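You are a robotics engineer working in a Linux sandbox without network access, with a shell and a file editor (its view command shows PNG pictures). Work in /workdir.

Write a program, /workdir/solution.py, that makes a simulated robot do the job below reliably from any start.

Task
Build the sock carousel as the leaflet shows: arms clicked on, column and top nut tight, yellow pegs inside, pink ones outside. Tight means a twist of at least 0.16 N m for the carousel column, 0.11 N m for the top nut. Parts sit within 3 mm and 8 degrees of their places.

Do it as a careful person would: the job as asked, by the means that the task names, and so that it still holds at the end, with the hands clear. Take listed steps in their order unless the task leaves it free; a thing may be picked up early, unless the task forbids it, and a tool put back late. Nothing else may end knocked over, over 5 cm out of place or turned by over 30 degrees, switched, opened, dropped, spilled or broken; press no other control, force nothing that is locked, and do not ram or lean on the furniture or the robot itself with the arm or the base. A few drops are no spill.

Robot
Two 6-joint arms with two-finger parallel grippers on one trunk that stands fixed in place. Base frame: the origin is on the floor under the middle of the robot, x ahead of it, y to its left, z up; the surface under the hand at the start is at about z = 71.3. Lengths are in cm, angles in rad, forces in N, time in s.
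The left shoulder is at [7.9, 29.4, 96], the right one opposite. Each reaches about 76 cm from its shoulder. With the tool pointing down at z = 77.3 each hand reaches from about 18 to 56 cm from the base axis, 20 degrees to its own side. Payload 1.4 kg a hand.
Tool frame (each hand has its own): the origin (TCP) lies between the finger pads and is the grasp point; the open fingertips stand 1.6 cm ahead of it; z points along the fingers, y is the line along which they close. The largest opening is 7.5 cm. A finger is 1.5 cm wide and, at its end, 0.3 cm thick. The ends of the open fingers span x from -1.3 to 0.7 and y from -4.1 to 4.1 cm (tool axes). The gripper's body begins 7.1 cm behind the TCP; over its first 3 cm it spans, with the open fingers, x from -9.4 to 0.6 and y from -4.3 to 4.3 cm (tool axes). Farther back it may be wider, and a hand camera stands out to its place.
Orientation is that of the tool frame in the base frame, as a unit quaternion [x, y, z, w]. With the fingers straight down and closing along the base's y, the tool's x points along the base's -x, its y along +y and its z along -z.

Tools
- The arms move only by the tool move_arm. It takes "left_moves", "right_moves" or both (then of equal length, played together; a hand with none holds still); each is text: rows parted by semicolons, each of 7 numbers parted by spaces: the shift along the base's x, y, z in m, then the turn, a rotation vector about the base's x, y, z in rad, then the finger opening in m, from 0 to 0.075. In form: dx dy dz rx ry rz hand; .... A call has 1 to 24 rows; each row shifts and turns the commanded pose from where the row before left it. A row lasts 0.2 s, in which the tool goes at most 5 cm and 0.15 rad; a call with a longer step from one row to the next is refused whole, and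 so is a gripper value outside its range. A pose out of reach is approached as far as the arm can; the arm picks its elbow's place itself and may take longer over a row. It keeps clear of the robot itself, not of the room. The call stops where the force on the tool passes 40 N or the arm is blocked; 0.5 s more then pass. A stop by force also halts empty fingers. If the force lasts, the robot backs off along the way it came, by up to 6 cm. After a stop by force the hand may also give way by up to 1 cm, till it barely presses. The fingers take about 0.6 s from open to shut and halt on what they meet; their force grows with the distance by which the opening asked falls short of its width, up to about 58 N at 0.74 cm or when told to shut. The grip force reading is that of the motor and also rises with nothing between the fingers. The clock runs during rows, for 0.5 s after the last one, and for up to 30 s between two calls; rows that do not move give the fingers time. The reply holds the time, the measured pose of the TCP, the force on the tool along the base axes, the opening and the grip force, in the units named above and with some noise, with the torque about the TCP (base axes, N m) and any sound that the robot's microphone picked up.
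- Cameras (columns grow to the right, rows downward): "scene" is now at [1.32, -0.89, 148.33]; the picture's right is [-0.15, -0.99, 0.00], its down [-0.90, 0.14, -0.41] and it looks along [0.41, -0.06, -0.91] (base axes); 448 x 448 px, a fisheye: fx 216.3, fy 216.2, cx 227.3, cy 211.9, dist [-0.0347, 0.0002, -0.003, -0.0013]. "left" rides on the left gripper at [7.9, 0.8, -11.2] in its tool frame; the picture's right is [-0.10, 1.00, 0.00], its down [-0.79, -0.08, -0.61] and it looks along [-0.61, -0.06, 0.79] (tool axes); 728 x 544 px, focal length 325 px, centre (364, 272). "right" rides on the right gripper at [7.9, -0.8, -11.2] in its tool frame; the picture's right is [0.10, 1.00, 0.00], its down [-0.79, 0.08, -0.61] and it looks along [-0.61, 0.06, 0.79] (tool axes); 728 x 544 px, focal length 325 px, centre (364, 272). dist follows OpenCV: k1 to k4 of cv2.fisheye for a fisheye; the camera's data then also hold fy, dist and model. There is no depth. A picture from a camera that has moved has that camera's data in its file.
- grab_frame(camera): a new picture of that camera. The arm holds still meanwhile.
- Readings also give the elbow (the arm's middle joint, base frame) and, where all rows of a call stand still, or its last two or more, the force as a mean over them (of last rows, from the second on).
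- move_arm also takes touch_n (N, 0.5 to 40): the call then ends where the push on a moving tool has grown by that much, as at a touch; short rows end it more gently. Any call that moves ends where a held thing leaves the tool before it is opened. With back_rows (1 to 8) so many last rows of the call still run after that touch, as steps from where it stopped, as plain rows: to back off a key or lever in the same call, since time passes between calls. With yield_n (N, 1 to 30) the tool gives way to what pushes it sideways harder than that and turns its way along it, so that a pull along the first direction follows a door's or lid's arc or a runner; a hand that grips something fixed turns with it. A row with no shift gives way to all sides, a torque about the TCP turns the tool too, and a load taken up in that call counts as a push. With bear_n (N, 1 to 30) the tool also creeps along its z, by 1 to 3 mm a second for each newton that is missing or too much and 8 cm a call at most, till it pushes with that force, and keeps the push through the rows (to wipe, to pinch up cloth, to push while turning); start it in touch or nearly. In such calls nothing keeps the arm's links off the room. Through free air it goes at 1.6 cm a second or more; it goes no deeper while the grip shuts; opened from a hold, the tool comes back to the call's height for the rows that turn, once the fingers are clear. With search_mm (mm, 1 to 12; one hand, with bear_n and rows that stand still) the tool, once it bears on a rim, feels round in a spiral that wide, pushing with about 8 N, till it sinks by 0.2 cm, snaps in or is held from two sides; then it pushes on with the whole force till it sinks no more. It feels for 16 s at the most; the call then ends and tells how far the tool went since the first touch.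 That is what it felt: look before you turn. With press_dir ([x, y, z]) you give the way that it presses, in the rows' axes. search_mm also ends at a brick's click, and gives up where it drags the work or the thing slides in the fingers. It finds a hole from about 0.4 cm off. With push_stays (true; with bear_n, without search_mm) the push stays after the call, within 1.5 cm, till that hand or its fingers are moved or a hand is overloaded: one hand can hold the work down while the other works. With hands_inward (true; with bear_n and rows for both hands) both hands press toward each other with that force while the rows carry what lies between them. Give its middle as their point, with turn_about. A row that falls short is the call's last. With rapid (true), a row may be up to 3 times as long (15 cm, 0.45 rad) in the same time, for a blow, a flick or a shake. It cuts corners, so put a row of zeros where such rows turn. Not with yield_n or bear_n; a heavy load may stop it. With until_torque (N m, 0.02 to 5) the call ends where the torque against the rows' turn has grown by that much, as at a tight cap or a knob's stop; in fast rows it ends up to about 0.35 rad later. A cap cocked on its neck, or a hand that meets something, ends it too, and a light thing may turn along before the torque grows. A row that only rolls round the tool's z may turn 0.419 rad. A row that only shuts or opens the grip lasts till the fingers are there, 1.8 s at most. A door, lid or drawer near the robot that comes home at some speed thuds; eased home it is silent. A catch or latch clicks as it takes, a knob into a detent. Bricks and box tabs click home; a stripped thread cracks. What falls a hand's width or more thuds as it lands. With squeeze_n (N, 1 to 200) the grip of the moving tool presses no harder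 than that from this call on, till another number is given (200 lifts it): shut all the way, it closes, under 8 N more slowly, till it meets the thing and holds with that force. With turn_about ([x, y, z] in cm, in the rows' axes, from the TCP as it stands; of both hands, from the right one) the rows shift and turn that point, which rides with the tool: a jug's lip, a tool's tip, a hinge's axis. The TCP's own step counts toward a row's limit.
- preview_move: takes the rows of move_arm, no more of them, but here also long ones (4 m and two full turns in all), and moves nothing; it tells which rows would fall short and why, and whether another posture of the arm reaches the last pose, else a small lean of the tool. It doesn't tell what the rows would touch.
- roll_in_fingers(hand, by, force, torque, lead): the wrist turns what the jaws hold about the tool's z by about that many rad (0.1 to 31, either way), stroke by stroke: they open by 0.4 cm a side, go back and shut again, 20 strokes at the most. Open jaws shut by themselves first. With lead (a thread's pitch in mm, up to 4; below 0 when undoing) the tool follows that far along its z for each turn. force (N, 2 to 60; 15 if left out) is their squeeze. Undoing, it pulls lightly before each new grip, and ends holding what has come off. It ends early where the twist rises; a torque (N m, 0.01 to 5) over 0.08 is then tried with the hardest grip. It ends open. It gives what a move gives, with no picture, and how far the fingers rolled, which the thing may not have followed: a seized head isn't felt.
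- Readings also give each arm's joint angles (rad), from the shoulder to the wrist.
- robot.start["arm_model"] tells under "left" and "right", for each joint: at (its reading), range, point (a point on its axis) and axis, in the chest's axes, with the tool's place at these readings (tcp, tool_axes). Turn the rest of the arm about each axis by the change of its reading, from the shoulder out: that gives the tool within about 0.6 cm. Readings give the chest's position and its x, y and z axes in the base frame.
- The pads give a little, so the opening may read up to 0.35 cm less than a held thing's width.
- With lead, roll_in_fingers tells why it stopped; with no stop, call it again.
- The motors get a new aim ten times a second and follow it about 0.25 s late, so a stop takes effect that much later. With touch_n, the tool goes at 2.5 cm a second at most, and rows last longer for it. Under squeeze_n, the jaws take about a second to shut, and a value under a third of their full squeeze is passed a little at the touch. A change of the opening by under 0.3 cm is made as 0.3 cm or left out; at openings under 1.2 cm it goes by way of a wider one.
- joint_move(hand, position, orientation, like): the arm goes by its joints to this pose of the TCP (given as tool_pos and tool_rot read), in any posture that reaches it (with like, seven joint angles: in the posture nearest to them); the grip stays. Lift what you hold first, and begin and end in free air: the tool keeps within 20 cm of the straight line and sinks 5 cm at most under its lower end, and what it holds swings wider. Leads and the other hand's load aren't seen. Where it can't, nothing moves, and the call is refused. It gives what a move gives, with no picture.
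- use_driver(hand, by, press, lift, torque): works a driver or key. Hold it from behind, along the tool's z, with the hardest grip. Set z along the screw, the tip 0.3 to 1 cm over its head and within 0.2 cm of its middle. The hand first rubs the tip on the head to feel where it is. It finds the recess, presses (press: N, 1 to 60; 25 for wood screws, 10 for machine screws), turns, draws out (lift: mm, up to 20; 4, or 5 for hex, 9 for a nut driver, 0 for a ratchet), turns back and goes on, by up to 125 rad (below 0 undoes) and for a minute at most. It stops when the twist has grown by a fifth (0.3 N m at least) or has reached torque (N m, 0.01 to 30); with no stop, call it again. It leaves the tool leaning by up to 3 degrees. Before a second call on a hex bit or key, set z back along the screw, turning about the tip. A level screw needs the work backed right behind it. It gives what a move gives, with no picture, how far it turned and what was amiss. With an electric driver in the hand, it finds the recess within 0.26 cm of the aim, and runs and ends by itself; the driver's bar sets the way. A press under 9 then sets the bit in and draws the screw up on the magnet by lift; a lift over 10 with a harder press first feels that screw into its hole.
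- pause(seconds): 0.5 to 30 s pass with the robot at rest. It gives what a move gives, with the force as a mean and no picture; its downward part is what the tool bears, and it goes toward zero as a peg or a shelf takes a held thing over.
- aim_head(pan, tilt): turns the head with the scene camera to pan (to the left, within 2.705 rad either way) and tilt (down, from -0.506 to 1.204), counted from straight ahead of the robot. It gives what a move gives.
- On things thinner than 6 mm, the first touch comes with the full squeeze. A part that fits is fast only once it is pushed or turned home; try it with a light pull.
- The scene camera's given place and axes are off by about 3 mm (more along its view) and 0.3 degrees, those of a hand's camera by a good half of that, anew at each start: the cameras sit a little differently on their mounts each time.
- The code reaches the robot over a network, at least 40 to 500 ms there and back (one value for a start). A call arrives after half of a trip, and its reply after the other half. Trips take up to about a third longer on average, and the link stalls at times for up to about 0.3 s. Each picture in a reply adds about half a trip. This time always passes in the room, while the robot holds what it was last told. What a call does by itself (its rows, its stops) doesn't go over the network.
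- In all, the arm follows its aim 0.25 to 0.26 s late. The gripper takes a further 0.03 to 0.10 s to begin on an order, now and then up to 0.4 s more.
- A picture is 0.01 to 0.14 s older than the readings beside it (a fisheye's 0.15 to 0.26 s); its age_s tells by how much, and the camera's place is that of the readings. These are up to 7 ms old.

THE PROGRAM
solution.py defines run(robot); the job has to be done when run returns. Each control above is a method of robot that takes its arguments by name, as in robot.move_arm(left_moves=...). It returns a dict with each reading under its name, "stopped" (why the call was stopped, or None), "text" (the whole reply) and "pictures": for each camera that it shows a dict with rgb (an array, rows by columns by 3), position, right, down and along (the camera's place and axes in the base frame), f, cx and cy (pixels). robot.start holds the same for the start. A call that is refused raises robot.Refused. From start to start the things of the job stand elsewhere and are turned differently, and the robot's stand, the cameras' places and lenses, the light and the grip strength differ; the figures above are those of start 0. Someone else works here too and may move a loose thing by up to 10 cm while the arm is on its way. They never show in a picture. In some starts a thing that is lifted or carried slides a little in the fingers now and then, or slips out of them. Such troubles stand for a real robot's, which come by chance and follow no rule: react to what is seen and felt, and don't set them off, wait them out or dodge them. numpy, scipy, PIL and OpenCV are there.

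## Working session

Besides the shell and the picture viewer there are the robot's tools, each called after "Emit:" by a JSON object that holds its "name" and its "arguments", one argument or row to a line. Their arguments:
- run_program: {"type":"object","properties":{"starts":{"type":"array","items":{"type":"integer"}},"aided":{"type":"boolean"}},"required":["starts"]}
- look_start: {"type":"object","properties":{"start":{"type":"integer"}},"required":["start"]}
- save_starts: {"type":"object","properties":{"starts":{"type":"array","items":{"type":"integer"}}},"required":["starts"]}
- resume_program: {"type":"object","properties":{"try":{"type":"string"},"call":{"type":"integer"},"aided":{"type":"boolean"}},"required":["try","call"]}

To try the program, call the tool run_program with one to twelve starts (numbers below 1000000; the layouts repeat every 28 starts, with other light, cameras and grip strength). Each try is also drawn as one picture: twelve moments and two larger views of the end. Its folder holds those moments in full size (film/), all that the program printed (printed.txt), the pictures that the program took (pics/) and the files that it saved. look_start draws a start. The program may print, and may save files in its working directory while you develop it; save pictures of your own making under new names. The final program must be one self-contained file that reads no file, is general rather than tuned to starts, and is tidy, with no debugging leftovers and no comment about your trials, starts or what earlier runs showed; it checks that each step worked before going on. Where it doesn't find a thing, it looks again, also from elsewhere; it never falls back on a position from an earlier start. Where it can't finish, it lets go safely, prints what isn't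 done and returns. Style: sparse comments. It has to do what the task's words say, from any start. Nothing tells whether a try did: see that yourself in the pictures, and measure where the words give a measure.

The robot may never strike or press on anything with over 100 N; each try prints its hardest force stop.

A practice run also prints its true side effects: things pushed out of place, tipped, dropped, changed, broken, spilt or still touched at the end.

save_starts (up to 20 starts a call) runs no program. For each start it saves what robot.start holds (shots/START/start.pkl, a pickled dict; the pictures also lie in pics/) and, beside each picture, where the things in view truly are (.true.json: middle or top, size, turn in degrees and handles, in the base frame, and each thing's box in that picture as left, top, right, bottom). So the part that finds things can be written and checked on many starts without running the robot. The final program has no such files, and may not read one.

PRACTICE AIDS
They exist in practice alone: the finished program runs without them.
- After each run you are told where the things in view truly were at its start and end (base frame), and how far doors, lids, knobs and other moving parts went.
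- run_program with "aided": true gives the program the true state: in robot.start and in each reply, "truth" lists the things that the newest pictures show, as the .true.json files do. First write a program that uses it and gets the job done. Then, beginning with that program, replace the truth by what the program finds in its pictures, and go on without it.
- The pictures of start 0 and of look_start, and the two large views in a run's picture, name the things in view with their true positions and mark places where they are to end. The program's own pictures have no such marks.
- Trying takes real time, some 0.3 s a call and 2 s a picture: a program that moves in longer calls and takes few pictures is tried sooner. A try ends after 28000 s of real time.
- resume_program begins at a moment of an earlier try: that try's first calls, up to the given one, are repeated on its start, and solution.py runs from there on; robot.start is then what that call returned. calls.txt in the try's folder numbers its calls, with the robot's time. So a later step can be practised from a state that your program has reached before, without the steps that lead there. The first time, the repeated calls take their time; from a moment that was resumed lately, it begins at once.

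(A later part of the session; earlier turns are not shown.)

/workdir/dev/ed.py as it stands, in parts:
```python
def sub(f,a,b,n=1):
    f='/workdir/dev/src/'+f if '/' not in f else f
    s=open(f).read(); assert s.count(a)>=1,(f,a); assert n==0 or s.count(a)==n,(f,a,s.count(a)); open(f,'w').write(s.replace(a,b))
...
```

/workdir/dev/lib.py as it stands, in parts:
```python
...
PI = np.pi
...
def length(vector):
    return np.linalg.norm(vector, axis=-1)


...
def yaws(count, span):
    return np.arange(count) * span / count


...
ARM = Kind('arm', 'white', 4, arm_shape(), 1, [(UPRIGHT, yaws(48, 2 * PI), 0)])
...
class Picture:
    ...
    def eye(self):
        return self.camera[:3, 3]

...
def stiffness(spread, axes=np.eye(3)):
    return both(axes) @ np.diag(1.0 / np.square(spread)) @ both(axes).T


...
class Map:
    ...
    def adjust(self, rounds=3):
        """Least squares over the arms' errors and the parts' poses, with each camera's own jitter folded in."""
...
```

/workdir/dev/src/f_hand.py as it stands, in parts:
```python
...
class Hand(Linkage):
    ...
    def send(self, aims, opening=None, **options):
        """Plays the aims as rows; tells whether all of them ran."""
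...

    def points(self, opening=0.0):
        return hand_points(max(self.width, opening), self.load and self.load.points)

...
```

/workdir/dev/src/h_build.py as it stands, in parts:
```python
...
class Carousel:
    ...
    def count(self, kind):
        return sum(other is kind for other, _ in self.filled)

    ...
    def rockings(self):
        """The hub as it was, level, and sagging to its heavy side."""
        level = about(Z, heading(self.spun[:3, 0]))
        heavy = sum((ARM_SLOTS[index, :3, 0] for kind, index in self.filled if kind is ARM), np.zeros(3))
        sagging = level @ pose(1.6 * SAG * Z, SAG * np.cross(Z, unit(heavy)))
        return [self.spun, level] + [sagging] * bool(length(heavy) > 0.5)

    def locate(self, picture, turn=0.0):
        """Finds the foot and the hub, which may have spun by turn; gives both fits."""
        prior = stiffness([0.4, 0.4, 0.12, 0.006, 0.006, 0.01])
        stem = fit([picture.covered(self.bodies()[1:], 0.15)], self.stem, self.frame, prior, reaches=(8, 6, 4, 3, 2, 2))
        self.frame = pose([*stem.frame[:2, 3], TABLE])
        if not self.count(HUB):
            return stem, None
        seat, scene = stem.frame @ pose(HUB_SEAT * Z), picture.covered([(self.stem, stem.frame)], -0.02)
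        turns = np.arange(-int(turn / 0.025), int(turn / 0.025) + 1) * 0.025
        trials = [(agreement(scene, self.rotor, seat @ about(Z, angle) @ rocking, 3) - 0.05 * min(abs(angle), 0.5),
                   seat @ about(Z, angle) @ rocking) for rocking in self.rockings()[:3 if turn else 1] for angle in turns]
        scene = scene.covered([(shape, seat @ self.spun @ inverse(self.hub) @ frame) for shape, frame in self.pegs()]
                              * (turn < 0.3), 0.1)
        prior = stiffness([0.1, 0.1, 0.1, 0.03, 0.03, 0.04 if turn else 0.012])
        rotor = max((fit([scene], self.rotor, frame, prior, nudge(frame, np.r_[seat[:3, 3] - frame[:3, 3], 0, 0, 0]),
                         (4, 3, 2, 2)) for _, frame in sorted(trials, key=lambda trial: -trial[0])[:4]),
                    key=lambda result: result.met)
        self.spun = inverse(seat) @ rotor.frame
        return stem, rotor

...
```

```bash
cd /workdir; cat dev/src/d_arm.py dev/src/e_space.py
```

```text
# ---------------------------------------------------------------- the arms' geometry

UPPER_ARM, FOREARM, WRIST, SHOULDER_OFFSET, ELBOW_BEND = 26.4, 25.22, 7.44, 2.0, 0.2403
FLANGE = pose([4.4, 0, 16.6])
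LINKS = pose([(0, 0, 0), (SHOULDER_OFFSET, 0, 0), (0, 0, UPPER_ARM), (0, 0, FOREARM), (0, 0, WRIST), (0, 0, 0)])
AXES = np.array([Z, Y, Y, Y, X, Z])
BENDS = np.array([0, 0, -ELBOW_BEND, ELBOW_BEND, 0, 0])
# mass in kg, the link that bears it and its place on that link
MASSES = [(1.3, 1, (0, 0, 13)), (0.9, 2, (0, 0, 13)), (0.4, 3, (0, 0, 4)), (0.4, 4, (0, 0, 3.5)), (0.7, 5, (1.8, 0, 9))]
# what the readings may be off by: joint zeros, shoulder's pose, camera's mount, flex per N m, play
ERROR_SPREAD = np.r_[[0.035] * 6, 0.8, 0.8, 0.8, 0.015, 0.015, 0.001, [0.17] * 3, [0.003] * 3,
                     1e-5, 0.002, 0.003, 0.008, 0.015, 1e-5, [0.001] * 6]
USUAL_ERRORS = np.r_[np.zeros(18), 0, 0.0007, 0, 0.008, 0.008, 0, -0.0028, -0.001, -0.0002, -0.0006, -0.0011, -0.0012]


def chain(joints):
    """The poses of the six links and of the tool, seen from the shoulder."""
    frames = [np.eye(4)]
    for k in range(6):
        frames.append(frames[-1] @ LINKS[k] @ about(AXES[k], joints[..., k] + BENDS[k]))
    return frames[1:] + [frames[-1] @ FLANGE]


def solve_chain(tool):
    """The joints that put the tool there; nan where it is out of reach."""
    wrist = point(tool, -FLANGE[:3, 3])
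    swing = heading(wrist)
    local = spin(np.multiply.outer(-swing, Z)) @ tool[..., :3, :3]
    pitch = np.arctan2(local[..., 0, 2], local[..., 2, 2]) % (2 * PI)
    out = length(wrist[..., :2]) - SHOULDER_OFFSET - WRIST * np.sin(pitch)
    up = wrist[..., 2] - WRIST * np.cos(pitch)
    cosine = (out ** 2 + up ** 2 - UPPER_ARM ** 2 - FOREARM ** 2) / (2 * UPPER_ARM * FOREARM)
    elbow = np.arccos(np.where(np.abs(cosine) < 1, cosine, np.nan))
    lift = np.arctan2(out, up) - np.arctan2(FOREARM * np.sin(elbow), UPPER_ARM + FOREARM * np.cos(elbow))
    return np.stack([swing, lift, elbow + ELBOW_BEND, pitch - lift - elbow - ELBOW_BEND,
                     np.arcsin(-local[..., 1, 2].clip(-1, 1)), np.arctan2(local[..., 1, 0], local[..., 1, 1])], -1)


def weight_torques(joints):
    links, torques = chain(joints), np.zeros_like(joints)
    for mass, bearer, place in MASSES:
        centre = point(links[bearer], place)
        for k in range(bearer + 1):
            moment = np.cross(centre - links[k][..., :3, 3], -0.0981 * mass * Z)
            torques[..., k] += (moment * (links[k][..., :3, :3] @ AXES[k])).sum(-1)
    return torques


def read_pose(reply, name):
    return pose(reply[name + '_tool_pos'], Rotation.from_quat(reply[name + '_tool_rot']).as_rotvec())


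class Linkage:
    """One arm: where its readings put the tool, and where the tool truly is by the errors learnt so far."""

    def __init__(self, name, start):
        model = start['arm_model'][name]
        self.name, self.side = name, model['axis'][0][2]
        self.shoulder = pose(np.round(start['chest position'], 1) + [*model['point'][0][:2], 0])
        self.low, self.high = np.sort([self.from_reading(ends) for ends in np.array(model['range']).T], 0)
        self.low[2] = 0.42
        self.mount = inverse(read_pose(start, name)) @ camera_pose(start['pictures'][name])
        self.errors = USUAL_ERRORS.copy()

    def from_reading(self, reading):
        return (np.delete(reading, 2) - [0, 0, 0, 0, PI / 2, 0]) * [self.side, 1, 1, 1, self.side, self.side]

    def to_reading(self, joints):
        return np.insert(joints * [self.side, 1, 1, 1, self.side, self.side] + [0, 0, 0, 0, PI / 2, 0], 2, 0)

    def read_tool(self, joints):
        return self.shoulder @ chain(joints)[-1]

    def read_joints(self, tool):
        return solve_chain(inverse(self.shoulder) @ tool)

    def base(self, errors):
        return self.shoulder @ pose(errors[..., 6:9], errors[..., 9:12])

    def links(self, joints, gears=0.0, errors=None):
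        """gears tells for each joint, from -1 to 1, at which end of its play the motor stands."""
        errors = self.errors if errors is None else errors
        base = self.base(errors)
        return [base @ frame for frame in chain(joints + self.bias(joints, errors) + errors[..., 24:] * gears)]

    @staticmethod
    def bias(joints, errors):
        return errors[..., :6] + errors[..., 18:24] * weight_torques(joints)

    def tool(self, joints):
        return self.links(joints)[-1]

    def lens(self, errors=None):
        errors = self.errors if errors is None else errors
        return self.mount @ pose(errors[..., 12:15], errors[..., 15:18])

    def camera(self, joints, gears, errors):
        return self.links(joints, gears, errors)[-1] @ self.lens(errors)

    def joints_for(self, tool):
        true = solve_chain(inverse(self.base(self.errors)) @ tool)
        return true - self.bias(np.nan_to_num(true) - self.errors[:6], self.errors)

    def leeway(self, joints):
        """How far the nearest joint is from its limit."""
        return np.nan_to_num(np.minimum(joints - self.low, self.high - joints).min(-1), nan=-1)


# ---------------------------------------------------------------- the map

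@dataclass(eq=False)
class Part:
    kind: Kind
    frame: np.ndarray
    merit: float = 0.0
    seen_at: int = 0
    looks: int = 0
    rest: np.ndarray = None

    @property
    def middle(self):
        return point(self.frame, self.kind.shape.middle)

    @property
    def upright(self):
        return self.frame[2, 2] > 0.97


@dataclass
class View:
    """What one picture told: (part, its pose seen from the camera, the information on that) for each part."""
    arm: Linkage
    joints: np.ndarray
    gears: np.ndarray
    camera: np.ndarray
    notes: list = field(default_factory=list)


def measurement(picture, sighting, part):
    axes, result = both(picture.camera[:3, :3]), sighting.fit
    spread = np.linalg.inv(result.information + stiffness([3, 3, 3, 0.6, 0.6, 0.6]))
    frame = part.kind.like(nudge(result.frame, spread @ result.pull), part.frame)
    floor = np.diag(np.square([0.02, 0.02, 0.004 * picture.depth(part.middle), 0.01, 0.01, 0.01]))
    return part, inverse(picture.camera) @ frame, np.linalg.inv(axes.T @ spread @ axes + floor)


class Map:
    """The loose things on the table. Seeing them from many postures also reveals the arms' errors."""

    def __init__(self, room, arms):
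        self.room, self.arms, self.parts, self.views, self.clock = room, arms, [], [], 0

    def of(self, kind):
        return [part for part in self.parts if part.kind is kind]

    def common_shift(self, sightings, slack):
        offers = [(part.middle - point(s.frame, s.kind.shape.middle), k)
                  for k, s in enumerate(sightings) for part in self.of(s.kind)]
        offers = [(shift * (X + Y), k) for shift, k in offers if length(shift) < 5 * slack]

        def support(shift):
            near = [(k, length(other - shift)) for other, k in offers]
            return sum(max(np.exp(-d * d / 2) for j, d in near if j == k) for k in {k for k, _ in near})
        return max([np.zeros(3)] + [shift for shift, _ in offers], key=lambda s: support(s) - 0.1 * length(s))

    def absorb(self, picture, sightings, slack):
        self.clock += 1
        shift = self.common_shift(sightings, slack) if slack > 0.5 else np.zeros(3)
        if slack <= 0.5:
            self.parts = [part for part in self.parts if not self.is_gone(picture, part)]
        news = []
        for sighting in sightings:
            frame, kind = shifted(sighting.frame, shift), sighting.kind
            middle = point(frame, kind.shape.middle)
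            depth = picture.depth(middle)
            merit = sighting.score * min(1, sighting.seen + 0.1) * min(1, 25 / depth) ** 0.5
            same = [part for part in self.of(kind)
                    if part.seen_at < self.clock and self.agrees(part, frame, slack + 0.02 * depth)]
            sighting.part = min(same, key=lambda other: length(other.middle - middle), default=None)
            if sighting.part:
                sighting.part.merit, sighting.part.seen_at = max(sighting.part.merit, merit), self.clock
            else:
                news.append((sighting, Part(kind, frame, merit, self.clock, rest=frame)))
        for sighting, part in news:
            rivals = [other for other in self.parts if self.clash(picture, part, other, slack)]
            sure = sighting.score > 0.75 and sighting.seen > 0.8 and part.merit > 0.6
            if all(other.seen_at < self.clock and (sure or part.merit > 0.9 * other.merit) for other in rivals):
                self.parts = [other for other in self.parts if other not in rivals] + [part]
                sighting.part = part
        for sighting in sightings:
            if sighting.part:
                sighting.part.looks += picture.view.arm is not None
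                if sighting.score > 0.65 and (picture.view.arm is not None or sighting.kind not in PEGS.values()):
                    picture.view.notes.append(measurement(picture, sighting, sighting.part))
        if picture.view.notes:
            self.views.append(picture.view)

    def clash(self, picture, new, old, slack):
        """Whether the two would stand in each other's place, or are drawn from the same patch of the picture."""
        if length(new.middle - old.middle) > new.kind.shape.radius + old.kind.shape.radius + 3:
            return False
        outlines = [cv2.convexHull(np.float32(carry(p.frame, p.kind.shape.corners)[:, :2])) for p in (new, old)]
        if cv2.intersectConvexConvex(*outlines)[0] > 0.3 * min(map(cv2.contourArea, outlines)):
            return True
        if new.kind.colour != old.kind.colour or old.seen_at == self.clock:
            return False
        a, b = (picture.draw(part.kind.shape, part.frame) for part in (new, old))
        return (a & b).sum() > 0.4 * min(a.sum(), b.sum()) or length(new.middle - old.middle) < 1.2 + 0.7 * slack

    @staticmethod
    def agrees(part, frame, slack):
        kind = part.kind
        step = gap(kind.like(frame, part.frame), part.frame)
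        return (length(step[3:]) < 0.15 + 0.5 / kind.shape.radius
                and length(step[:3]) < 0.2 + 1.2 * slack + (part.looks < 2))

    @staticmethod
    def is_gone(picture, part):
        shape = part.kind.shape
        if not 2 + shape.radius < picture.depth(part.middle) < 45:
            return False
        body = picture.draw(shape, part.frame)
        shown = body & picture.free
        return (shown.sum() > max(60, 0.4 * body.sum()) and picture.masks['table'][shown].mean() > 0.6
                and picture.masks[part.kind.colour][shown].mean() < 0.3)

    def adjust(self, rounds=3):
        """Least squares over the arms' errors and the parts' poses, with each camera's own jitter folded in."""
        parts = list({note[0]: None for view in self.views for note in view.notes})
        size = len(ERROR_SPREAD)
        slots = {arm: size * k + np.arange(size) for k, arm in enumerate(self.arms)}
        slots.update({part: size * len(self.arms) + 6 * k + np.arange(6) for k, part in enumerate(parts)})
        total = size * len(self.arms) + 6 * len(parts)
        for _ in range(rounds):
            normal, pull = np.zeros((total, total)), np.zeros(total)

            def add(index, rows, weight, miss):
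                normal[np.ix_(index, index)] += rows.T @ weight @ rows
                pull[index] -= rows.T @ weight @ miss
            for arm in self.arms:
                add(slots[arm], np.eye(size), np.diag(ERROR_SPREAD ** -2.0), arm.errors - USUAL_ERRORS)
            for part in parts:
                give = 1 if part.upright else 5
                add(slots[part], np.eye(6), stiffness([30, 30, 0.02 * give, 0.005 * give, 0.005 * give, 3]),
                    gap(part.frame, part.rest))
            for view, camera, slopes in self.cameras():
                count = len(view.notes)
                frames = np.array([note[0].frame for note in view.notes])
                miss = gap(inverse(camera) @ frames, np.array([note[1] for note in view.notes])).ravel()
                axes = both(camera[:3, :3]).T
                by_camera = -(axes @ lever(frames[:, :3, 3] - camera[:3, 3])).reshape(-1, 6)
                jitter = stiffness([0.06] * 3 + [0.0025] * 3 if view.arm else [0.4, 0.4, 0.7] + [0.006] * 3)
                trust = np.ones(count)
                for _ in range(3):
                    weight = np.zeros((count, 6, count, 6))
                    for k, note in enumerate(view.notes):
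                        weight[k, :, k] = trust[k] * note[2]
                    weight = weight.reshape(6 * count, -1)
                    gain = np.linalg.solve(jitter + by_camera.T @ weight @ by_camera, by_camera.T @ weight)
                    rest = (miss - by_camera @ gain @ miss).reshape(-1, 6)
                    trust = np.array([1 / (1 + r @ note[2] @ r / 15) for r, note in zip(rest, view.notes)])
                rows, index = np.kron(np.eye(count), axes), np.concatenate([slots[note[0]] for note in view.notes])
                if view.arm:
                    rows, index = np.c_[rows, by_camera @ slopes], np.r_[index, slots[view.arm]]
                add(index, rows, weight - weight @ by_camera @ gain, miss)
            step = np.linalg.solve(normal, pull)
            for arm in self.arms:
                arm.errors = arm.errors + step[slots[arm]]
            for part in parts:
                part.frame = nudge(part.frame, step[slots[part]])

    def cameras(self):
        for arm in [None] + self.arms:
            views = [view for view in self.views if view.arm is arm]
            if arm is None:
                yield from ((view, view.camera, None) for view in views)
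            elif views:
                trials = arm.errors + np.vstack([np.zeros(len(ERROR_SPREAD)), 1e-5 * np.eye(len(ERROR_SPREAD))])
                joints, gears = (np.array([[getattr(view, key)] for view in views]) for key in ('joints', 'gears'))
                cameras = arm.camera(joints, gears, trials)
                slopes = np.swapaxes(gap(cameras[:, 1:], cameras[:, :1]), 1, 2) / 1e-5
                yield from zip(views, cameras[:, 0], slopes)

# ---------------------------------------------------------------- free space

def skin(solid, sides, spacing):
    """Points over the side faces of a lofted solid."""
    levels, points = solid.reshape(-1, sides, 3), []
    for low, high in zip(levels, levels[1:]):
        for outline in np.linspace(low, high, int(np.ceil(abs(high[0, 2] - low[0, 2]) / spacing)) + 1):
            for a, b in zip(outline, np.roll(outline, -1, 0)):
                points.append(np.linspace(a, b, int(np.ceil(length(b - a) / spacing)), endpoint=False))
    points = np.vstack(points)
    return points[np.unique(np.round(points / (0.4 * spacing)), axis=0, return_index=True)[1]]


def cloud(shape, spacing):
    return np.vstack([skin(solid, (solid[:, 2] == solid[0, 2]).sum(), spacing) for solid in shape.solids])


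def box_points(low, high, spacing):
    ticks = [np.linspace(a, b, int(np.ceil((b - a) / spacing)) + 1) for a, b in zip(low, high)]
    points = np.stack(np.meshgrid(*ticks), -1).reshape(-1, 3)
    return points[((points == low) | (points == high)).any(1)]


FINGER_POINTS = {side: np.vstack([skin(solid, 4, spacing) for solid, spacing in zip(finger.solids, (0.6, 0.8, 1.1, 1.6))])
                 for side, finger in FINGERS.items()}
BODY_POINTS = np.vstack([box_points((-10.3, -5, -8.6), (0.6, 5, -5.9), 1.7),
                         carry(pose([8.6, 0, -12], -0.66 * Y), box_points((-1.25, -2.1, -1.25), (1.25, 2.1, 1.25), 1.4)),
                         np.linspace((-1, 0, -13), (7, 0, -12), 6),
                         *[ring(3.2, z, 8) - 4.4 * X for z in (-11, -14, -17)]])
MOTOR_POINTS = box_points((-10.5, -3.2, -4.5), (3.2, 3.2, 2.3), 3.5)
BALL = 4 * np.array([X, -X, Y, -Y, -Z])
MARGINS = (0.1, 0.3, 0.6, 1.0, 2.0)


def hand_points(opening, load=None):
    fingers = [points + side * opening / 2 * Y for side, points in FINGER_POINTS.items()]
    return np.vstack(fingers + [BODY_POINTS] + ([] if load is None else [load]))


class Heights:
    """The height of whatever stands on each spot, widened by each of MARGINS."""
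    STEP, CORNER, SIZE = 0.2, np.array([-20.0, -95.0]), (600, 900)

    def __init__(self, ground, bodies=()):
        self.top = ground.copy()
        for shape, frame in bodies:
            for solid in shape.solids:
                points = carry(frame, solid)
                cells = (points[:, :2] - self.CORNER) / self.STEP
                low = np.floor(cells.min(0)).astype(int).clip(0, np.array(self.SIZE) - 1)
                patch = self.top[low[0]:int(cells[:, 0].max()) + 2, low[1]:int(cells[:, 1].max()) + 2]
                mask = np.zeros(patch.shape, np.uint8)
                if mask.size:
                    cv2.fillConvexPoly(mask, cv2.convexHull(np.int32((cells - low)[:, ::-1] * 16)), 1, cv2.LINE_8, 4)
                    patch[mask > 0] = np.maximum(patch[mask > 0], points[:, 2].max())
        self.layers = np.array([cv2.dilate(self.top, cv2.getStructuringElement(
            cv2.MORPH_ELLIPSE, (2 * int(margin / self.STEP + 0.1) + 1,) * 2)) for margin in MARGINS])

    @classmethod
    def ground(cls, room, arms):
        spots = np.dstack(np.meshgrid(*map(np.arange, cls.SIZE), indexing='ij')) * cls.STEP + cls.CORNER
        local = (spots - room.frame[:2, 3]) @ room.frame[:2, :2]
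        deep, across = local[..., 0], local[..., 1]
        top = np.where((deep < room.low[0] - 8) | (across > room.high[1] + 2), TABLE + 5, TABLE)
        leaning = (deep > -0.2) & (across > -room.half - 0.3)
        top[leaning] = np.maximum(top[leaning], TABLE + 0.3 + np.minimum(1.45 * deep[leaning], 30))
        top[(deep > room.high[0] - 0.5) | (across < room.low[1] + 0.5)] = 250
        top[(spots[..., 0] < 16.3) & (np.abs(spots[..., 1]) < 43.5)] = 86.5
        for arm in arms:
            top[length(spots - arm.shoulder[:2, 3]) < 6] = 100
        top[length(spots) < 7] = 250
        return np.float32(top)

    def clearance(self, points):
        """The largest of MARGINS by which a set of points keeps clear, or 0; over the last two axes."""
        cells = np.round((points[..., :2] - self.CORNER) / self.STEP).astype(int).clip(0, np.array(self.SIZE) - 1)
        index, best = cells[..., 0] * self.SIZE[1] + cells[..., 1], np.zeros(points.shape[:-2])
        for margin, layer in zip(MARGINS, self.layers):
            top = layer.ravel()[index]
            need = np.where(top > TABLE, margin, min(margin, 0.1))
            best[(points[..., 2] > top + need).all(-1)] = margin
        return best

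    def arm_clearance(self, arm, joints, points):
        links = arm.links(np.nan_to_num(joints))
        limbs = [carry(links[3], BALL)] + [point(links[2], share * FOREARM * Z)[..., None, :] + BALL for share in (0.4, 0.7)]
        every = np.concatenate([carry(links[-1], points), carry(links[4], MOTOR_POINTS)] + limbs, -2)
        return self.clearance(every) * (arm.leeway(joints) > 0)


# ---------------------------------------------------------------- ways to hold a part

@dataclass
class Grips:
    """Tool poses in a part's frame, with the width held and the lean away from straight above."""
    frames: np.ndarray
    widths: np.ndarray
    leans: np.ndarray
    costs: np.ndarray

    def __getitem__(self, index):
        return Grips(self.frames[index], self.widths[index], self.leans[index], self.costs[index])

    def __add__(self, other):
        return Grips(*map(np.concatenate, zip(vars(self).values(), vars(other).values())))


def pinches(place, width, leans, floor=-9.0, pad=(-0.2, 0, 0.7), turn=0.0, cost=0.0):
    """Grips that put a spot of the pads on place; the fingertips stay above floor."""
    leans = np.radians(leans)
    frames = pose(place, turn * Z) @ about(Y, PI - leans) @ pose(-np.array(pad))
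    frames[:, 2, 3] += np.maximum(0, floor - carry(frames, FINGERS[1].solids[0])[..., 2].min(1))
    return Grips(frames, np.full(len(leans), width), leans, cost + 0.5 * leans ** 2)


def variants(kind, frame):
    """The poses that are the same to a gripper."""
    return frame @ about(Z, yaws(1 if kind is ARM else 2 if kind in PEGS.values() else 36, 2 * PI))


FLAT_LEANS = [-30, -15, 0, 10, 20, 30, 40, 46, 52, 57]
STEEP_LEANS = [-90, -75, -60, -50, -40, -30, -15, 0, 10, 20, 30, 40, 50, 60, 68, 75, 90]
COLUMN_GRIP = pinches((0, 0, 7.0), 2.64, [0], pad=(0, 0, 0.8))
GRIPS = {COLUMN: COLUMN_GRIP + pinches((0, 0, 5.5), 2.64, [lean for lean in STEEP_LEANS if abs(lean) > 25],
                                       pad=(-0.4, 0, 0.6)),
         HUB: pinches((0, 0, 0.5), 5.8, FLAT_LEANS, 0.2),
         NUT: pinches((0, 0, 1.0), 2.6, FLAT_LEANS, 0.5),
         ARM: (pinches((PIN_HOLE + 0.2, 0, 0.5), 1.8, FLAT_LEANS, 0.2)
               + pinches((PIN_HOLE + 0.8, 0, 0.5), 1.8, FLAT_LEANS, 0.2, turn=PI, cost=0.5)),
         **{kind: (pinches((0, 0, 4.7), 1.38, STEEP_LEANS) + pinches((0, 0, 4.7), 1.98, STEEP_LEANS, turn=PI / 2, cost=0.4))
            for kind in PEGS.values()}}


@dataclass
class Move:
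    """Carrying a part with one grip from source to target; final unless it is only set down for a new grip."""
    cost: float
    part: Part
    hand: 'Hand'
    grip: Grips
    source: np.ndarray
    target: np.ndarray
    final: bool
    index: int = 0
```

```bash
cd /workdir; cat dev/src/g_job.py dev/xlib.py dev/devrun.py dev/x9.py dev/x10.py dev/build.py dev/ed.py dev/p
```

```text
# ---------------------------------------------------------------- the job

def tool_pose(at, facing, tilt=0.0, roll=0.0):
    """Fingers down, leaning their tips by tilt toward the heading facing, and rolled about themselves."""
    return pose(at) @ about(Z, facing) @ about(Y, PI - tilt) @ about(Z, roll)


PARKED = np.array([-1.2, -0.15, 1.8, 1.49, 0, 0])


class Workplace:
    def __init__(self, robot):
        self.robot, self.random = robot, np.random.default_rng(1)
        self.hands = [Hand(robot, name) for name in ('left', 'right')]
        self.carousel = None
        for hand in self.hands:
            hand.anchor()
            hand.swing(np.r_[hand.aim[0], PARKED[1:]], self.parking(hand))
        robot.aim_head(pan=-0.15, tilt=0.95)
        plan = plan_view(robot.grab_frame(camera='scene')['pictures']['scene'])
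        plan.view = View(None, None, None, plan.camera)
        self.room = Room(plan)
        self.ground = Heights.ground(self.room, self.hands)
        self.map = Map(self.room, self.hands)
        self.map.absorb(plan, detect(plan, self.room, 0.3), 0.3)

    @staticmethod
    def parking(hand):
        return PARKED * [hand.side, 1, 1, 1, 1, 1]

    def heights(self, without=None):
        bodies = [(part.kind.shape, part.frame) for part in self.map.parts if part is not without]
        return Heights(self.ground, bodies + (self.carousel.bodies() if self.carousel else []))

    def route(self, hand, goal, points, heights):
        """Stops on a free way to goal: straight if it can be, else over higher or drawn-in postures."""
        def clear(a, b):
            path = hand.paced(a, b, 1.5)
            need = np.full(len(path), 2.0)
            need[:4], need[-4:] = min(2.0, ends.get(id(a), 2.0)), min(2.0, ends.get(id(b), 2.0))
            return (heights.arm_clearance(hand, path, points) >= np.maximum(need, MARGINS[0])).all()

        def above(joints):
            lifted = [hand.joints_for(shifted(hand.tool(joints), rise * Z)) for rise in (4, 9, 15)]
            raised = [joints - [0, bend, 0, 0, 0, 0] for bend in (0.15, 0.35)]
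            drawn = [np.r_[joints[0], lift, 1.55, 1.3, 0, joints[5]] for lift in (0.1, -0.3)]
            return [joints] + [stop for stop in lifted + raised + drawn if hand.leeway(stop) > 0.02 and clear(joints, stop)]
        start = hand.joints.copy()
        ends = {id(joints): float(heights.arm_clearance(hand, joints[None], points)[0]) for joints in (start, goal)}
        if clear(start, goal):
            return [goal]
        pairs = [(a, b) for b in above(goal) for a in above(start)]
        for a, b in sorted(pairs, key=lambda ab: length(ab[0] - start) + length(ab[0] - ab[1]) + length(ab[1] - goal)):
            if clear(a, b):
                return [stop for stop in (a, b) if stop is not start and stop is not goal] + [goal]
        return None

    def travel(self, hand, goal, opening=None):
        for other in self.hands:
            if other is not hand and np.abs(other.aim - self.parking(other)).max() > 0.15:
                self.go(other, self.parking(other))
        self.go(hand, goal, opening)

    def go(self, hand, goal, opening=None):
        if not hand.anchored:
            hand.anchor()
        stops = self.route(hand, goal, hand.points(opening or 0), self.heights())
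        if stops is None:
            raise Trouble('no free way for the %s arm' % hand.name)
        if not hand.swing(*stops, opening=opening):
            raise Trouble('the %s arm was stopped: %s' % (hand.name, hand.reply['stopped']))

    def scan(self, hand):
        picture = hand.look()
        for shape, frame in self.carousel.bodies() if self.carousel else ():
            picture.cover(shape, frame, 0.2)
        known = sum(view.arm is hand and len(view.notes) > 1 for view in self.map.views)
        slack = 1.0 if known < 2 else 0.6 if known < 5 else 0.25
        self.map.absorb(picture, detect(picture, self.room, slack), slack)
        self.map.adjust()
        return picture

    def survey(self, hand, count):
        """Looks at the table from varied postures, chosen to show many parts and to tell the arm's errors apart."""
        spots = np.array([part.middle for part in self.map.parts])
        heights, rng, size = self.heights(), self.random, 1500
        aims = spots[rng.integers(len(spots), size=size)] + rng.normal(size=(size, 3)) * [4, 4, 0]
        tools = (tool_pose(aims, heading(aims - hand.shoulder[:3, 3]), rng.uniform(-0.15, 0.95, size))
                 @ about(X, rng.normal(0, 0.25, size)) @ about(Z, rng.uniform(-1.7, 1.7, size))
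                 @ pose(np.outer(rng.uniform(11, 20, size), -Z)))
        joints = hand.joints_for(tools)
        joints = joints[(hand.leeway(joints) > 0.06) & (tools[:, 2, 3] > TABLE + 10)]
        joints = joints[heights.arm_clearance(hand, joints - [0, -0.06, 0, 0, 0, 0], hand_points(WIDE)) >= 2]
        trials = hand.errors + np.vstack([np.zeros(len(ERROR_SPREAD)), np.diag(ERROR_SPREAD) * 1e-3])
        cameras = hand.camera(joints[:, None], 0.0, trials)
        slopes = gap(cameras[:, 1:], cameras[:, :1]) * 1e3 * [1, 1, 1, 25, 25, 25] / 0.15
        local = carry(inverse(cameras[:, 0]), spots)
        across, down = (local[..., k] / np.maximum(local[..., 2], 0.1) for k in (0, 1))
        shows = (np.abs(across) < 0.9) & (down > -0.7) & (down < -0.05) & (local[..., 2] < 33)
        slopes *= (np.minimum(shows.sum(1), 4)[:, None, None] / 4) ** 2
        known, looks, chosen = np.eye(len(ERROR_SPREAD)), np.array([part.looks for part in self.map.parts], float), []
        for _ in range(count):
            gain = np.linalg.slogdet(np.eye(6) + np.swapaxes(slopes, 1, 2) @ np.linalg.inv(known) @ slopes)[1]
            best = np.argmax(gain + shows @ (1.5 / (1 + looks) ** 2))
            known, looks = known + slopes[best] @ slopes[best].T, looks + shows[best]
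            chosen.append(best)
        for step in range(count):
            best = min(chosen, key=lambda k: -shows[k].sum() if step < 2 else length(joints[k] - hand.aim))
            chosen.remove(best)
            self.travel(hand, joints[best])
            self.scan(hand)

    @staticmethod
    def access(hand, frames, grips, heights, picking):
        """For each grip, the cost of the best of these part poses (inf if none can be served), and that pose."""
        tools = (frames[:, None] @ grips.frames).reshape(-1, 4, 4)
        ways = -6 * tools[:, :3, 2] if picking else np.tile(4 * Z, (len(tools), 1))
        joints = hand.joints_for(shifted(tools[:, None], ways[:, None] * np.array([[0], [0.25], [0.6], [1]])))
        leeway = hand.leeway(joints).min(1).reshape(len(frames), -1)
        joints = joints.reshape(*leeway.shape, 4, 6)
        guess = 0.04 / np.maximum(leeway, 1e-3) + 0.1 * np.nan_to_num(joints[..., 0, 4:] ** 2).sum(-1)
        guess[leeway < 0.015] = np.inf
        costs = np.full(len(grips.widths), np.inf)
        chosen = np.zeros(len(costs), int)
        for k, width in enumerate(grips.widths):
            points = hand_points(min(width + (1.8 if picking else 1.1), WIDE))
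            order = np.argsort(guess[:, k])[:np.isfinite(guess[:, k]).sum()]
            order = order[heights.clearance(carry(tools.reshape(*leeway.shape, 4, 4)[order, k], points)) > 0]
            for batch in np.array_split(order, len(order) // 6 + 1):
                if len(batch) and guess[batch[0], k] + 0.15 < costs[k]:
                    room = heights.arm_clearance(hand, joints[batch, k], points).min(1)
                    total = np.where(room > 0, guess[batch, k] + 0.3 / (room + 0.05), np.inf)
                    if total.min() < costs[k]:
                        costs[k], chosen[k] = total.min(), batch[total.argmin()]
        return costs, frames[chosen]

    def free_spots(self, heights, radius):
        """Places on the table with room round them, those in easy reach of both arms first."""
        room = cv2.distanceTransform(np.uint8(heights.top <= TABLE), cv2.DIST_L2, 5)[::5, ::5] * heights.STEP
        spots = np.c_[np.argwhere(room > -1) * 5 * heights.STEP + heights.CORNER, np.full(room.size, TABLE)]
        reach = np.array([length((spots - hand.shoulder[:3, 3])[:, :2]) for hand in self.hands])
        score = np.minimum(room.ravel(), radius + 4) - 0.2 * np.abs(reach.min(0) - 36) - 0.1 * reach.max(0)
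        score[(room.ravel() < radius + 0.5) | (reach.min(0) > 56) | ~self.room.holds(spots, radius + 1.5)] = -np.inf
        chosen = []
        while np.isfinite(score.max()) and len(chosen) < 14:
            chosen.append(spots[score.argmax()])
            score[length(spots - chosen[-1]) < 5] = -np.inf
        return chosen

    def stages(self, part, heights):
        """Poses in which the part can be set down on the way."""
        kind, here = part.kind, part.middle
        spots = self.free_spots(heights, 2.5) + [here] * bool(self.room.holds(here, 3))
        shape = cloud(kind.shape, 0.8)
        for spot in spots:
            for rest, turns, _ in kind.rests[:2]:
                upright = rest[2, 2] > 0.9
                for yaw in yaws(1 if upright and kind in (COLUMN, HUB, NUT) else 12, 2 * PI)[:6 if upright and kind.fold == 2 else 12]:
                    frame = lying_at(kind, rest, yaw, spot)
                    points = carry(frame, shape)
                    if heights.clearance(points + 0.2 * Z) >= 1 and self.room.holds(points, 1.5).all():
                        yield frame

    def plan(self, part, goals, grips, detours):
        """The next move that brings the part to one of the goals, held there by one of these grips."""
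        kind, heights = part.kind, self.heights(without=part)
        sources = variants(kind, part.frame)
        ends, moves = {}, []
        for hand in self.hands:
            costs, targets = self.access(hand, goals, grips, heights, False)
            usable = np.flatnonzero(np.isfinite(costs))
            ends[hand] = grips[usable], (costs + grips.costs)[usable]
            starts = self.access(hand, sources, grips[usable], heights, True)
            moves += [Move(cost + rest, part, hand, grips[[k]], source, targets[k], True)
                      for k, cost, source, rest in zip(usable, *starts, ends[hand][1]) if np.isfinite(cost)]
        if not any(len(costs) for _, costs in ends.values()):
            raise Trouble('no hand can put the %s in its place' % kind.name)
        best = min(moves, key=lambda move: move.cost, default=None)
        if not detours:
            return best
        firsts = {}
        for hand in self.hands:
            costs, frames = self.access(hand, sources, GRIPS[kind], heights, True)
            order = np.argsort(costs)[:min(8, np.isfinite(costs).sum())]
            firsts[hand] = GRIPS[kind][order], costs[order], frames[order]
        stages = list(self.stages(part, heights))
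        found = 0
        for index in self.random.permutation(len(stages))[:120]:
            frames = variants(kind, stages[index])
            for hand, (held, costs, froms) in firsts.items():
                if not len(costs):
                    continue
                down, targets = self.access(hand, frames, held, heights, False)
                k = np.argmin(costs + down)
                if np.isfinite(down[k]):
                    onward = min((self.access(other, frames, last, heights, True)[0] + rest).min(initial=30)
                                 for other, (last, rest) in ends.items() if len(rest))
                    found += onward < 30
                    moves.append(Move(DETOUR + costs[k] + down[k] + onward, part, hand, held[[k]], froms[k], targets[k], False))
            if found >= 10:
                break
        return min(moves, key=lambda move: move.cost, default=None)


DETOUR = 2.0


def tr(robot,*words): return [(x['centre'],x['yaw'],x['tilt'],x['foot_top_z'][0]) for w in words for x in true_things(robot,w) if 'thumb' not in x['name']]
def near(robot,word,p,r=4): return [(x['centre'],x['yaw'],x['tilt'],x['foot_top_z'][0]) for x in true_things(robot,word) if length(np.array(x['centre'])[:2]-p[:2])<r and x['centre'][2]>p[2]-5]
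def trace(*a):
    W=WORK[0]
    print('[%d]'%W.robot.n if W else '',*['%.2f'%x if isinstance(x,float) else x for x in a])
def say(h,tag,word=None):
    r=h.reply; t=r['text']; extra=[l for l in t.split('\n') if not l.startswith(('left','right','time','chest','head'))]
    print('[%d] %s t=%.0f'%(h.robot.n,tag,r['time_s']),h.here[:3,3],'lag',np.round((h.joints-h.aim)*100,1),'w %.2f F'%h.width,h.force,'T',h.torque,'|',' '.join(extra)[:200],near(h.robot,word,h.here[:3,3]) if word else '')
def boot(robot,path):
    import re
    robot=Logged(robot,int(re.findall(r'(\d+)\.pkl',path)[0])); W=load_state(path,robot); WORK[0]=W
    return robot,W
def report(W,robot=None):
    for q in W.map.parts: print('  %-11s'%q.kind.name,q.middle,'%.0f'%(heading(q.frame[:3,0 if q.upright else 2])*57.3),q.upright,q.looks,'%.2f'%q.merit)
def overlay(p,items,box=(164,30,564,400),sc=2):
    x0,y0,x1,y1=box
    im=cv2.resize(np.uint8(p.rgb[y0:y1,x0:x1,::-1]),None,fx=sc,fy=sc,interpolation=cv2.INTER_CUBIC); im=np.uint8(255*(im/255.)**0.7)
    for shape,frame,col in items:
        eye=point(inverse(frame),p.eye); pts,_,_=shape.edges(eye,3*length(eye-shape.middle)/p.focal); pts=carry(frame,pts); pts=pts[p.shows(pts,shape)]
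        for u in (p.project(pts)-[x0,y0]+0.5)*sc-0.5: cv2.circle(im,(int(u[0]*16),int(u[1]*16)),12,col,-1,cv2.LINE_AA,4)
    return im
def debug(hand,p,a,b,c):
    W=WORK[0]; n=hand.robot.n; C=W.carousel
    im=overlay(p,([(hand.load.kind.shape,a.frame,(0,0,255))] if a else [])+[(C.stem,b.frame,(0,255,255))]+([(C.rotor,c.frame,(0,255,0))] if c else []))
    m=' '.join('%.2f/%d'%(x.met,x.count) for x in (a,b,c) if x)
    cv2.putText(im,'%d %s'%(n,m),(5,25),0,0.8,(255,255,0),2); cv2.imwrite('ov_%04d.jpg'%n,im)
    print('   [%d] met'%n,m,'seat',hand.load.seat[:3,3] if a else '','dz %.2f'%(b.frame[2,3]-74),'spun',C.spun[:3,3],np.round(angles(C.spun[:3,:3])*57.3,1),[t[1:3] for t in tr(hand.robot,'hub')])
WORK=[None]
import pickle,time,sys,io,traceback
np.set_printoptions(precision=2,suppress=True,linewidth=200)
class Logged:
    def __init__(s,robot,base=0):
        s._r=robot; s.start=robot.start; s.Refused=robot.Refused; s.log=[]; s.n=base; s.truth=robot.start.get('truth')
    def __getattr__(s,name):
        def f(**kw):
            try: r=getattr(s._r,name)(**kw)
            except s.Refused as e:
                s.n+=1; s.log.append(dict(kind=name,kw=kw,refused=str(e),n=s.n)); raise
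            s.n+=1; s.truth=r.get('truth',s.truth); d=dict(r)
            if d.get('pictures'): d['pictures']={c:dict(p,rgb=cv2.imencode('.png',p['rgb'])[1]) for c,p in d['pictures'].items()}
            s.log.append(dict(kind=name,kw=kw,r=d,n=s.n)); return r
        return f
    def save(s): pickle.dump(dict(start=s.start,log=s.log),open('log.pkl','wb'))
def _registry():
    g=globals(); reg={'kind%d'%i:k for i,k in enumerate(KINDS)}
    reg.update({'cls'+n:v for n,v in g.items() if isinstance(v,type) and v.__module__==Hand.__module__})
    return reg
def dump_state(obj,name):
    reg={id(v):k for k,v in _registry().items()}
    class P(pickle.Pickler):
        def persistent_id(s,o):
            if isinstance(o,Logged): return 'robot'
            if isinstance(o,(Picture,Heights)): return 'none'
            return reg.get(id(o))
    P(open(name,'wb')).dump(obj)
def load_state(name,robot):
    reg=_registry(); reg['robot']=robot; reg['none']=None
    class U(pickle.Unpickler):
        def persistent_load(s,k): return reg[k]
    return U(open(name,'rb')).load()
def true_things(robot,word): return [t for t in robot.truth or [] if word in t['name']]
def run(robot):
    robot,W=boot(robot,'/workdir/runs/023_start1/state_260.pkl')
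    try:
        h=W.hands[1]; W.carousel=C=Carousel(W.carousel.frame[:3,3]); C.filled=[(COLUMN,0),(HUB,0)]; C.update()
        C.locate(h.look(),PI/4); F=FITTINGS[ARM]; print(h.errors[24:]*1e3)
        m=W.choose(ARM); h=m.hand; idx=m.index; W.pick(m)
        W.travel(h,h.joints_for(shifted(m.target,(F.entry+2)*Z)@inverse(h.load.seat)))
        slot=W.aim_load(h,idx,0.2)
        lip=pose(F.lip); tip=h.load.seat@lip; rim=shifted(slot,F.entry*Z)@lip
        def seen(turn):
            slot=W.aim_load(h,idx,turn); return h.load.seat@lip,shifted(slot,F.entry*Z)@lip
        def g(): return (both(rim[:3,:3]).T@gap(h.here@tip,rim)*10)[:3]
        for off in [(0,0),(0.07,0),(-0.07,0),(0,0.1),(0,-0.1),(0.14,0),(-0.14,0),(0,0.2),(0,-0.2),(0.1,0.1),(-0.1,-0.1),(0.2,0),(-0.2,0),(0,0)]:
            h.settle(shifted(rim,0.6*Z)@inverse(tip),0.3,1); tip,rim=seen(0.2)
            n=robot.n; h.trim(tip,rim@pose([*off,0]),0.45,F.slack); n=robot.n-n
            U=(0.1,0.1,0.1,0.0175,0.0175,0.0175); exp=-h.miss(tip,rim,0.45,U)[0]
            tip,rim=seen(0); pre=-h.miss(tip,rim,0.45,U)[0]
            h.dip(tip,(h.here@tip)[2,3]-rim[2,3]+0.8); a=g(); f=h.force; out=[]
            for size in (0.025,0.04):
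                if g()[2]>-3.5: h.wiggle(size); out.append(g())
            tip,rim=seen(0.2)
            print('PECK',off,n,'exp',exp[:3],'pre',pre,'read',a,'wig',*out,'seen',g(),f[2],[t[1:3] for t in tr(robot,'hub')],h.heard)
            if h.heard: break
            h.slide(shifted(rim,0.8*Z)@inverse(tip),0.5)
    except Exception: traceback.print_exc(file=sys.stdout)
    robot.save()
def run(robot):
    robot,W=boot(robot,'/workdir/runs/023_start1/state_260.pkl')
    try:
        for h in W.hands: h.heard=''
        h=W.hands[1]; W.carousel=C=Carousel(W.carousel.frame[:3,3]); C.filled=[(COLUMN,0),(HUB,0)]; C.update()
        C.locate(h.look(),PI/4); report(W)
        for kind in (ARM,NUT):
            while C.count(kind)<kind.count:
                W.add(kind); dump_state(W,'state_%d.pkl'%robot.n)
        W.screw(NUT); dump_state(W,'state_%d.pkl'%robot.n)
    except Exception: traceback.print_exc(file=sys.stdout)
    robot.save()
import glob,sys,types
def source(extra=()):
    return ''.join(open(f).read() for f in sorted(glob.glob('/workdir/dev/src/[a-z]_*.py'))+list(extra))
def module():
    open('/workdir/dev/lib.py','w').write(source())
if __name__=='__main__':
    module(); open('/workdir/solution.py','w').write(source(sys.argv[1:]).rstrip()+'\n')
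def sub(f,a,b,n=1):
    f='/workdir/dev/src/'+f if '/' not in f else f
    s=open(f).read(); assert s.count(a)>=1,(f,a); assert n==0 or s.count(a)==n,(f,a,s.count(a)); open(f,'w').write(s.replace(a,b))
def between(f,a,b,new):
    f='/workdir/dev/src/'+f if '/' not in f else f
    s=open(f).read(); i=s.index(a); j=s.index(b,i) if b else len(s); open(f,'w').write(s[:i]+new+s[j:])
#!/bin/bash
d=$(ls -d /workdir/runs/* | tail -1); echo $d $(ls $d | grep state); cat $d/printed.txt | head -n ${2:-1000} | cut -c1-${1:-240}
```

```bash
cd /workdir; cat > /tmp/e2.py <<'EOF'
import sys; sys.path.insert(0,'/workdir/dev')
from ed import *
sub('f_hand.py',"    def points(self, opening",'''    def wiggle(self, size):
        """Circles the wrist's aim, which shakes a part down a chamfer."""
        turns = yaws(9, 4.5 * PI)
        self.send(np.vstack([self.aim + size * np.outer(np.cos(turns), np.eye(6)[3]) + size * np.outer(np.sin(turns), np.eye(6)[4]),
                             self.aim]))

    def points(self, opening''')
sub('h_build.py',"prior = stiffness([0.1, 0.1, 0.1, 0.03, 0.03, 0.04 if turn else 0.012])","prior = stiffness([0.1, 0.1, 0.1, *[0.03 if self.count(ARM) else 0.003] * 2, 0.04 if turn else 0.012])")
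sub('h_build.py',"        return [self.spun, level] + [sagging] * bool(length(heavy) > 0.5)","        return [self.spun, level] + [sagging] * bool(length(heavy) > 0.5) if self.count(ARM) else [level]")
sub('/workdir/dev/xlib.py',"WORK[0]=W\n","""WORK[0]=W
    for h in W.hands:
        if not hasattr(h,'gears'): h.gears=np.tanh((h.aim-h.reading)/0.003); h.heard=''
    for v in W.map.views:
        if not hasattr(v,'gears'): v.gears=None if v.lag is None else np.tanh(v.lag/0.003); W.map.old=True
    if W.map.__dict__.pop('old',0): W.map.adjust()
""")
EOF
python3 /tmp/e2.py && python3 dev/build.py dev/devrun.py dev/xlib.py dev/x9.py && python3 -c "import solution"
```

```text
(no output)
```

Emit:
{"name": "resume_program", "arguments": {
  "try": "023_start1",
  "call": 260,
  "aided": true
}}

```text
start 1: the program ran to its end; ended at 415 s after 11 calls; force stops 0; side effects: none; picture: runs/030_start1/film.png
truly, at the start (base frame, cm): weighted carousel foot middle [37.8, 6.1, 75.8], turned -91.0 degrees; carousel hub middle [48.3, -24.1, 75.1], turned -125.0 degrees; carousel arm middle [23.7, -17.2, 74.5], turned -106.0 degrees; carousel arm middle [30.4, -15.8, 74.5], turned -90.0 degrees; carousel arm middle [36.0, -13.1, 74.5], turned -89.0 degrees; carousel arm middle [46.2, -9.7, 74.5], turned -100.0 degrees; yellow sock peg middle [44.6, -32.5, 76.6], turned 139.0 degrees; yellow sock peg middle [20.9, -27.7, 76.6], turned 162.0 degrees; yellow sock peg middle [41.3, -15.9, 76.6], turned 88.0 degrees; yellow sock peg middle [38.8, -22.3, 76.6], turned 23.0 degrees; pink sock peg middle [32.1, -8.1, 76.6], turned 170.0 degrees; pink sock peg middle [41.5, -10.3, 76.6], turned 174.0 degrees; pink sock peg middle [47.9, -37.4,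 76.6], turned -103.0 degrees; carousel column middle [26.3, -3.3, 75.6], turned -171.0 degrees; top nut middle [63.9, -34.8, 75.0], turned -179.0 degrees; peg block middle [32.5, -29.5, 75.2], turned -90.0 degrees
truly, at the end (base frame, cm): weighted carousel foot middle [37.8, 6.3, 75.8], turned -99.0 degrees; carousel hub middle [37.8, 6.3, 85.8], turned -138.0 degrees; carousel arm middle [18.8, -10.0, 74.5], turned -124.0 degrees; carousel arm middle [30.4, -15.8, 74.5], turned -90.0 degrees; carousel arm middle [36.0, -13.1, 74.5], turned -89.0 degrees; carousel arm middle [46.2, -9.7, 74.5], turned -100.0 degrees; yellow sock peg middle [41.3, -15.9, 76.6], turned 88.0 degrees; pink sock peg middle [32.1, -8.1, 76.6], turned 170.0 degrees; pink sock peg middle [41.5, -10.3, 76.6], turned 174.0 degrees; carousel column middle [37.8, 6.3, 82.1], turned 79.0 degrees; top nut middle [63.9, -34.8, 75.0], turned -179.0 degrees; peg block middle [32.5, -29.5, 75.2], turned -90.0 degrees; carousel leaflet middle [64.5, -4.4, 87.3], turned -88.0 degrees; winch bridge middle [38.5, 47.0, 74.4], turned -90.0 degrees; crank arm middle [36.5, 28.3, 75.4], turned -90.0 degrees; guide roller middle [37.5, 60.5, 75.3], turned -90.0 degrees
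[-2.8  -0.78 -0.13 -1.11 -1.43 -1.85]
[263] confirm arm 0.99 144.00 0.90 [ 0.05  0.01  0.   -0.   -0.   -0.01]
[268] pick miss [-0.56 -0.38 -0.31 -0.01  0.01  0.  ]
Traceback (most recent call last):
  File "solution.py", line 1851, in run
    W.travel(h,h.joints_for(shifted(m.target,(F.entry+2)*Z)@inverse(h.load.seat)))
    ~~~~~~~~^^^^^^^^^^^^^^^^^^^^^^^^^^^^^^^^^^^^^^^^^^^^^^^^^^^^^^^^^^^^^^^^^^^^^^
  File "solution.py", line 1333, in travel
    self.go(hand, goal, opening)
    ~~~~~~~^^^^^^^^^^^^^^^^^^^^^
  File "solution.py", line 1342, in go
    raise Trouble('the %s arm was stopped: %s' % (hand.name, hand.reply['stopped']))
<run_path>.Trouble: the right arm was stopped: stopped in row 5 (right hand): the held thing left the tool; the commanded pose is now the measured one
```

```bash
cd /workdir; cat runs/030_start1/calls.txt | tail -14 | cut -c1-260; ls runs/030_start1 runs/030_start1/pics | head -40; cat dev/txt.py dev/film.py
```

```text
258 395.6 s move_arm
259 396.7 s move_arm
260 396.9 s grab_frame
261 397.2 s grab_frame
262 401.3 s move_arm
263 401.4 s grab_frame
264 404.8 s move_arm
265 406.2 s move_arm
266 407.6 s move_arm
267 409.1 s move_arm
268 410.6 s move_arm
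269 411.6 s move_arm
270 412.9 s move_arm
271 415.4 s move_arm
runs/030_start1:
calls.txt
film
film.png
log.pkl
pics
printed.txt
solution.py

runs/030_start1/pics:
299_right.json
299_right.png
300_right.json
300_right.png
302_right.json
302_right.png
import sys; sys.path.insert(0,'/workdir/dev')
from film import *
d,L=runlog(sys.argv[1]); want=eval(sys.argv[2])
for e in L['log']:
    if e['n'] in want:
        print('=====',e['n'],e['kind'],{k:(v if len(str(v))<200 else str(v)[:200]) for k,v in e['kw'].items()})
        if 'r' in e:
            print(e['r']['text'][:int(sys.argv[3]) if len(sys.argv)>3 else 2000])
            if len(sys.argv)>4:
                for t in e['r'].get('truth') or []:
                    if sys.argv[4] in t['name']: print(t)
        else: print(e['refused'])
"""python3 dev/film.py RUN 'call numbers' ncols scale box"""
import pickle,sys,cv2,numpy as np,glob
def runlog(run):
    n,_,st=str(run).partition('.')
    d=sorted(glob.glob(f'/workdir/runs/{int(n):03d}_start{st or "*"}'))[0]
    return d,pickle.load(open(d+'/log.pkl','rb'))
def shots(L):
    for e in L['log']:
        for c,p in (e.get('r',{}).get('pictures') or {}).items(): yield e['n'],c,p,e
def dec(p): return dict(p,rgb=cv2.imdecode(p['rgb'],1))
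if __name__=='__main__':
    d,L=runlog(sys.argv[1]); P=list(shots(L)); print([n for n,*_ in P])
    want=eval(sys.argv[2]); nc=int(sys.argv[3]); sc=float(sys.argv[4]); x0,y0,x1,y1=eval(sys.argv[5]) if len(sys.argv)>5 else (0,0,728,420)
    ims=[]
    for k,(n,c,p,e) in enumerate(P):
        if n in want or k-len(P) in want:
            im=dec(p)['rgb'][...,::-1]
            if im.shape[1]!=728: im=cv2.copyMakeBorder(im,0,96,0,280,0)
            im=cv2.resize(im[y0:y1,x0:x1],None,fx=sc,fy=sc,interpolation=cv2.INTER_CUBIC if sc>1 else cv2.INTER_AREA)
            cv2.putText(im,'%d %s'%(n,c[0]),(5,20),0,0.6,(0,255,255),2); ims.append(im)
    while len(ims)%nc: ims.append(np.zeros_like(ims[0]))
    cv2.imwrite('/workdir/dev/a.png',np.vstack([np.hstack(ims[i:i+nc]) for i in range(0,len(ims),nc)]))
```

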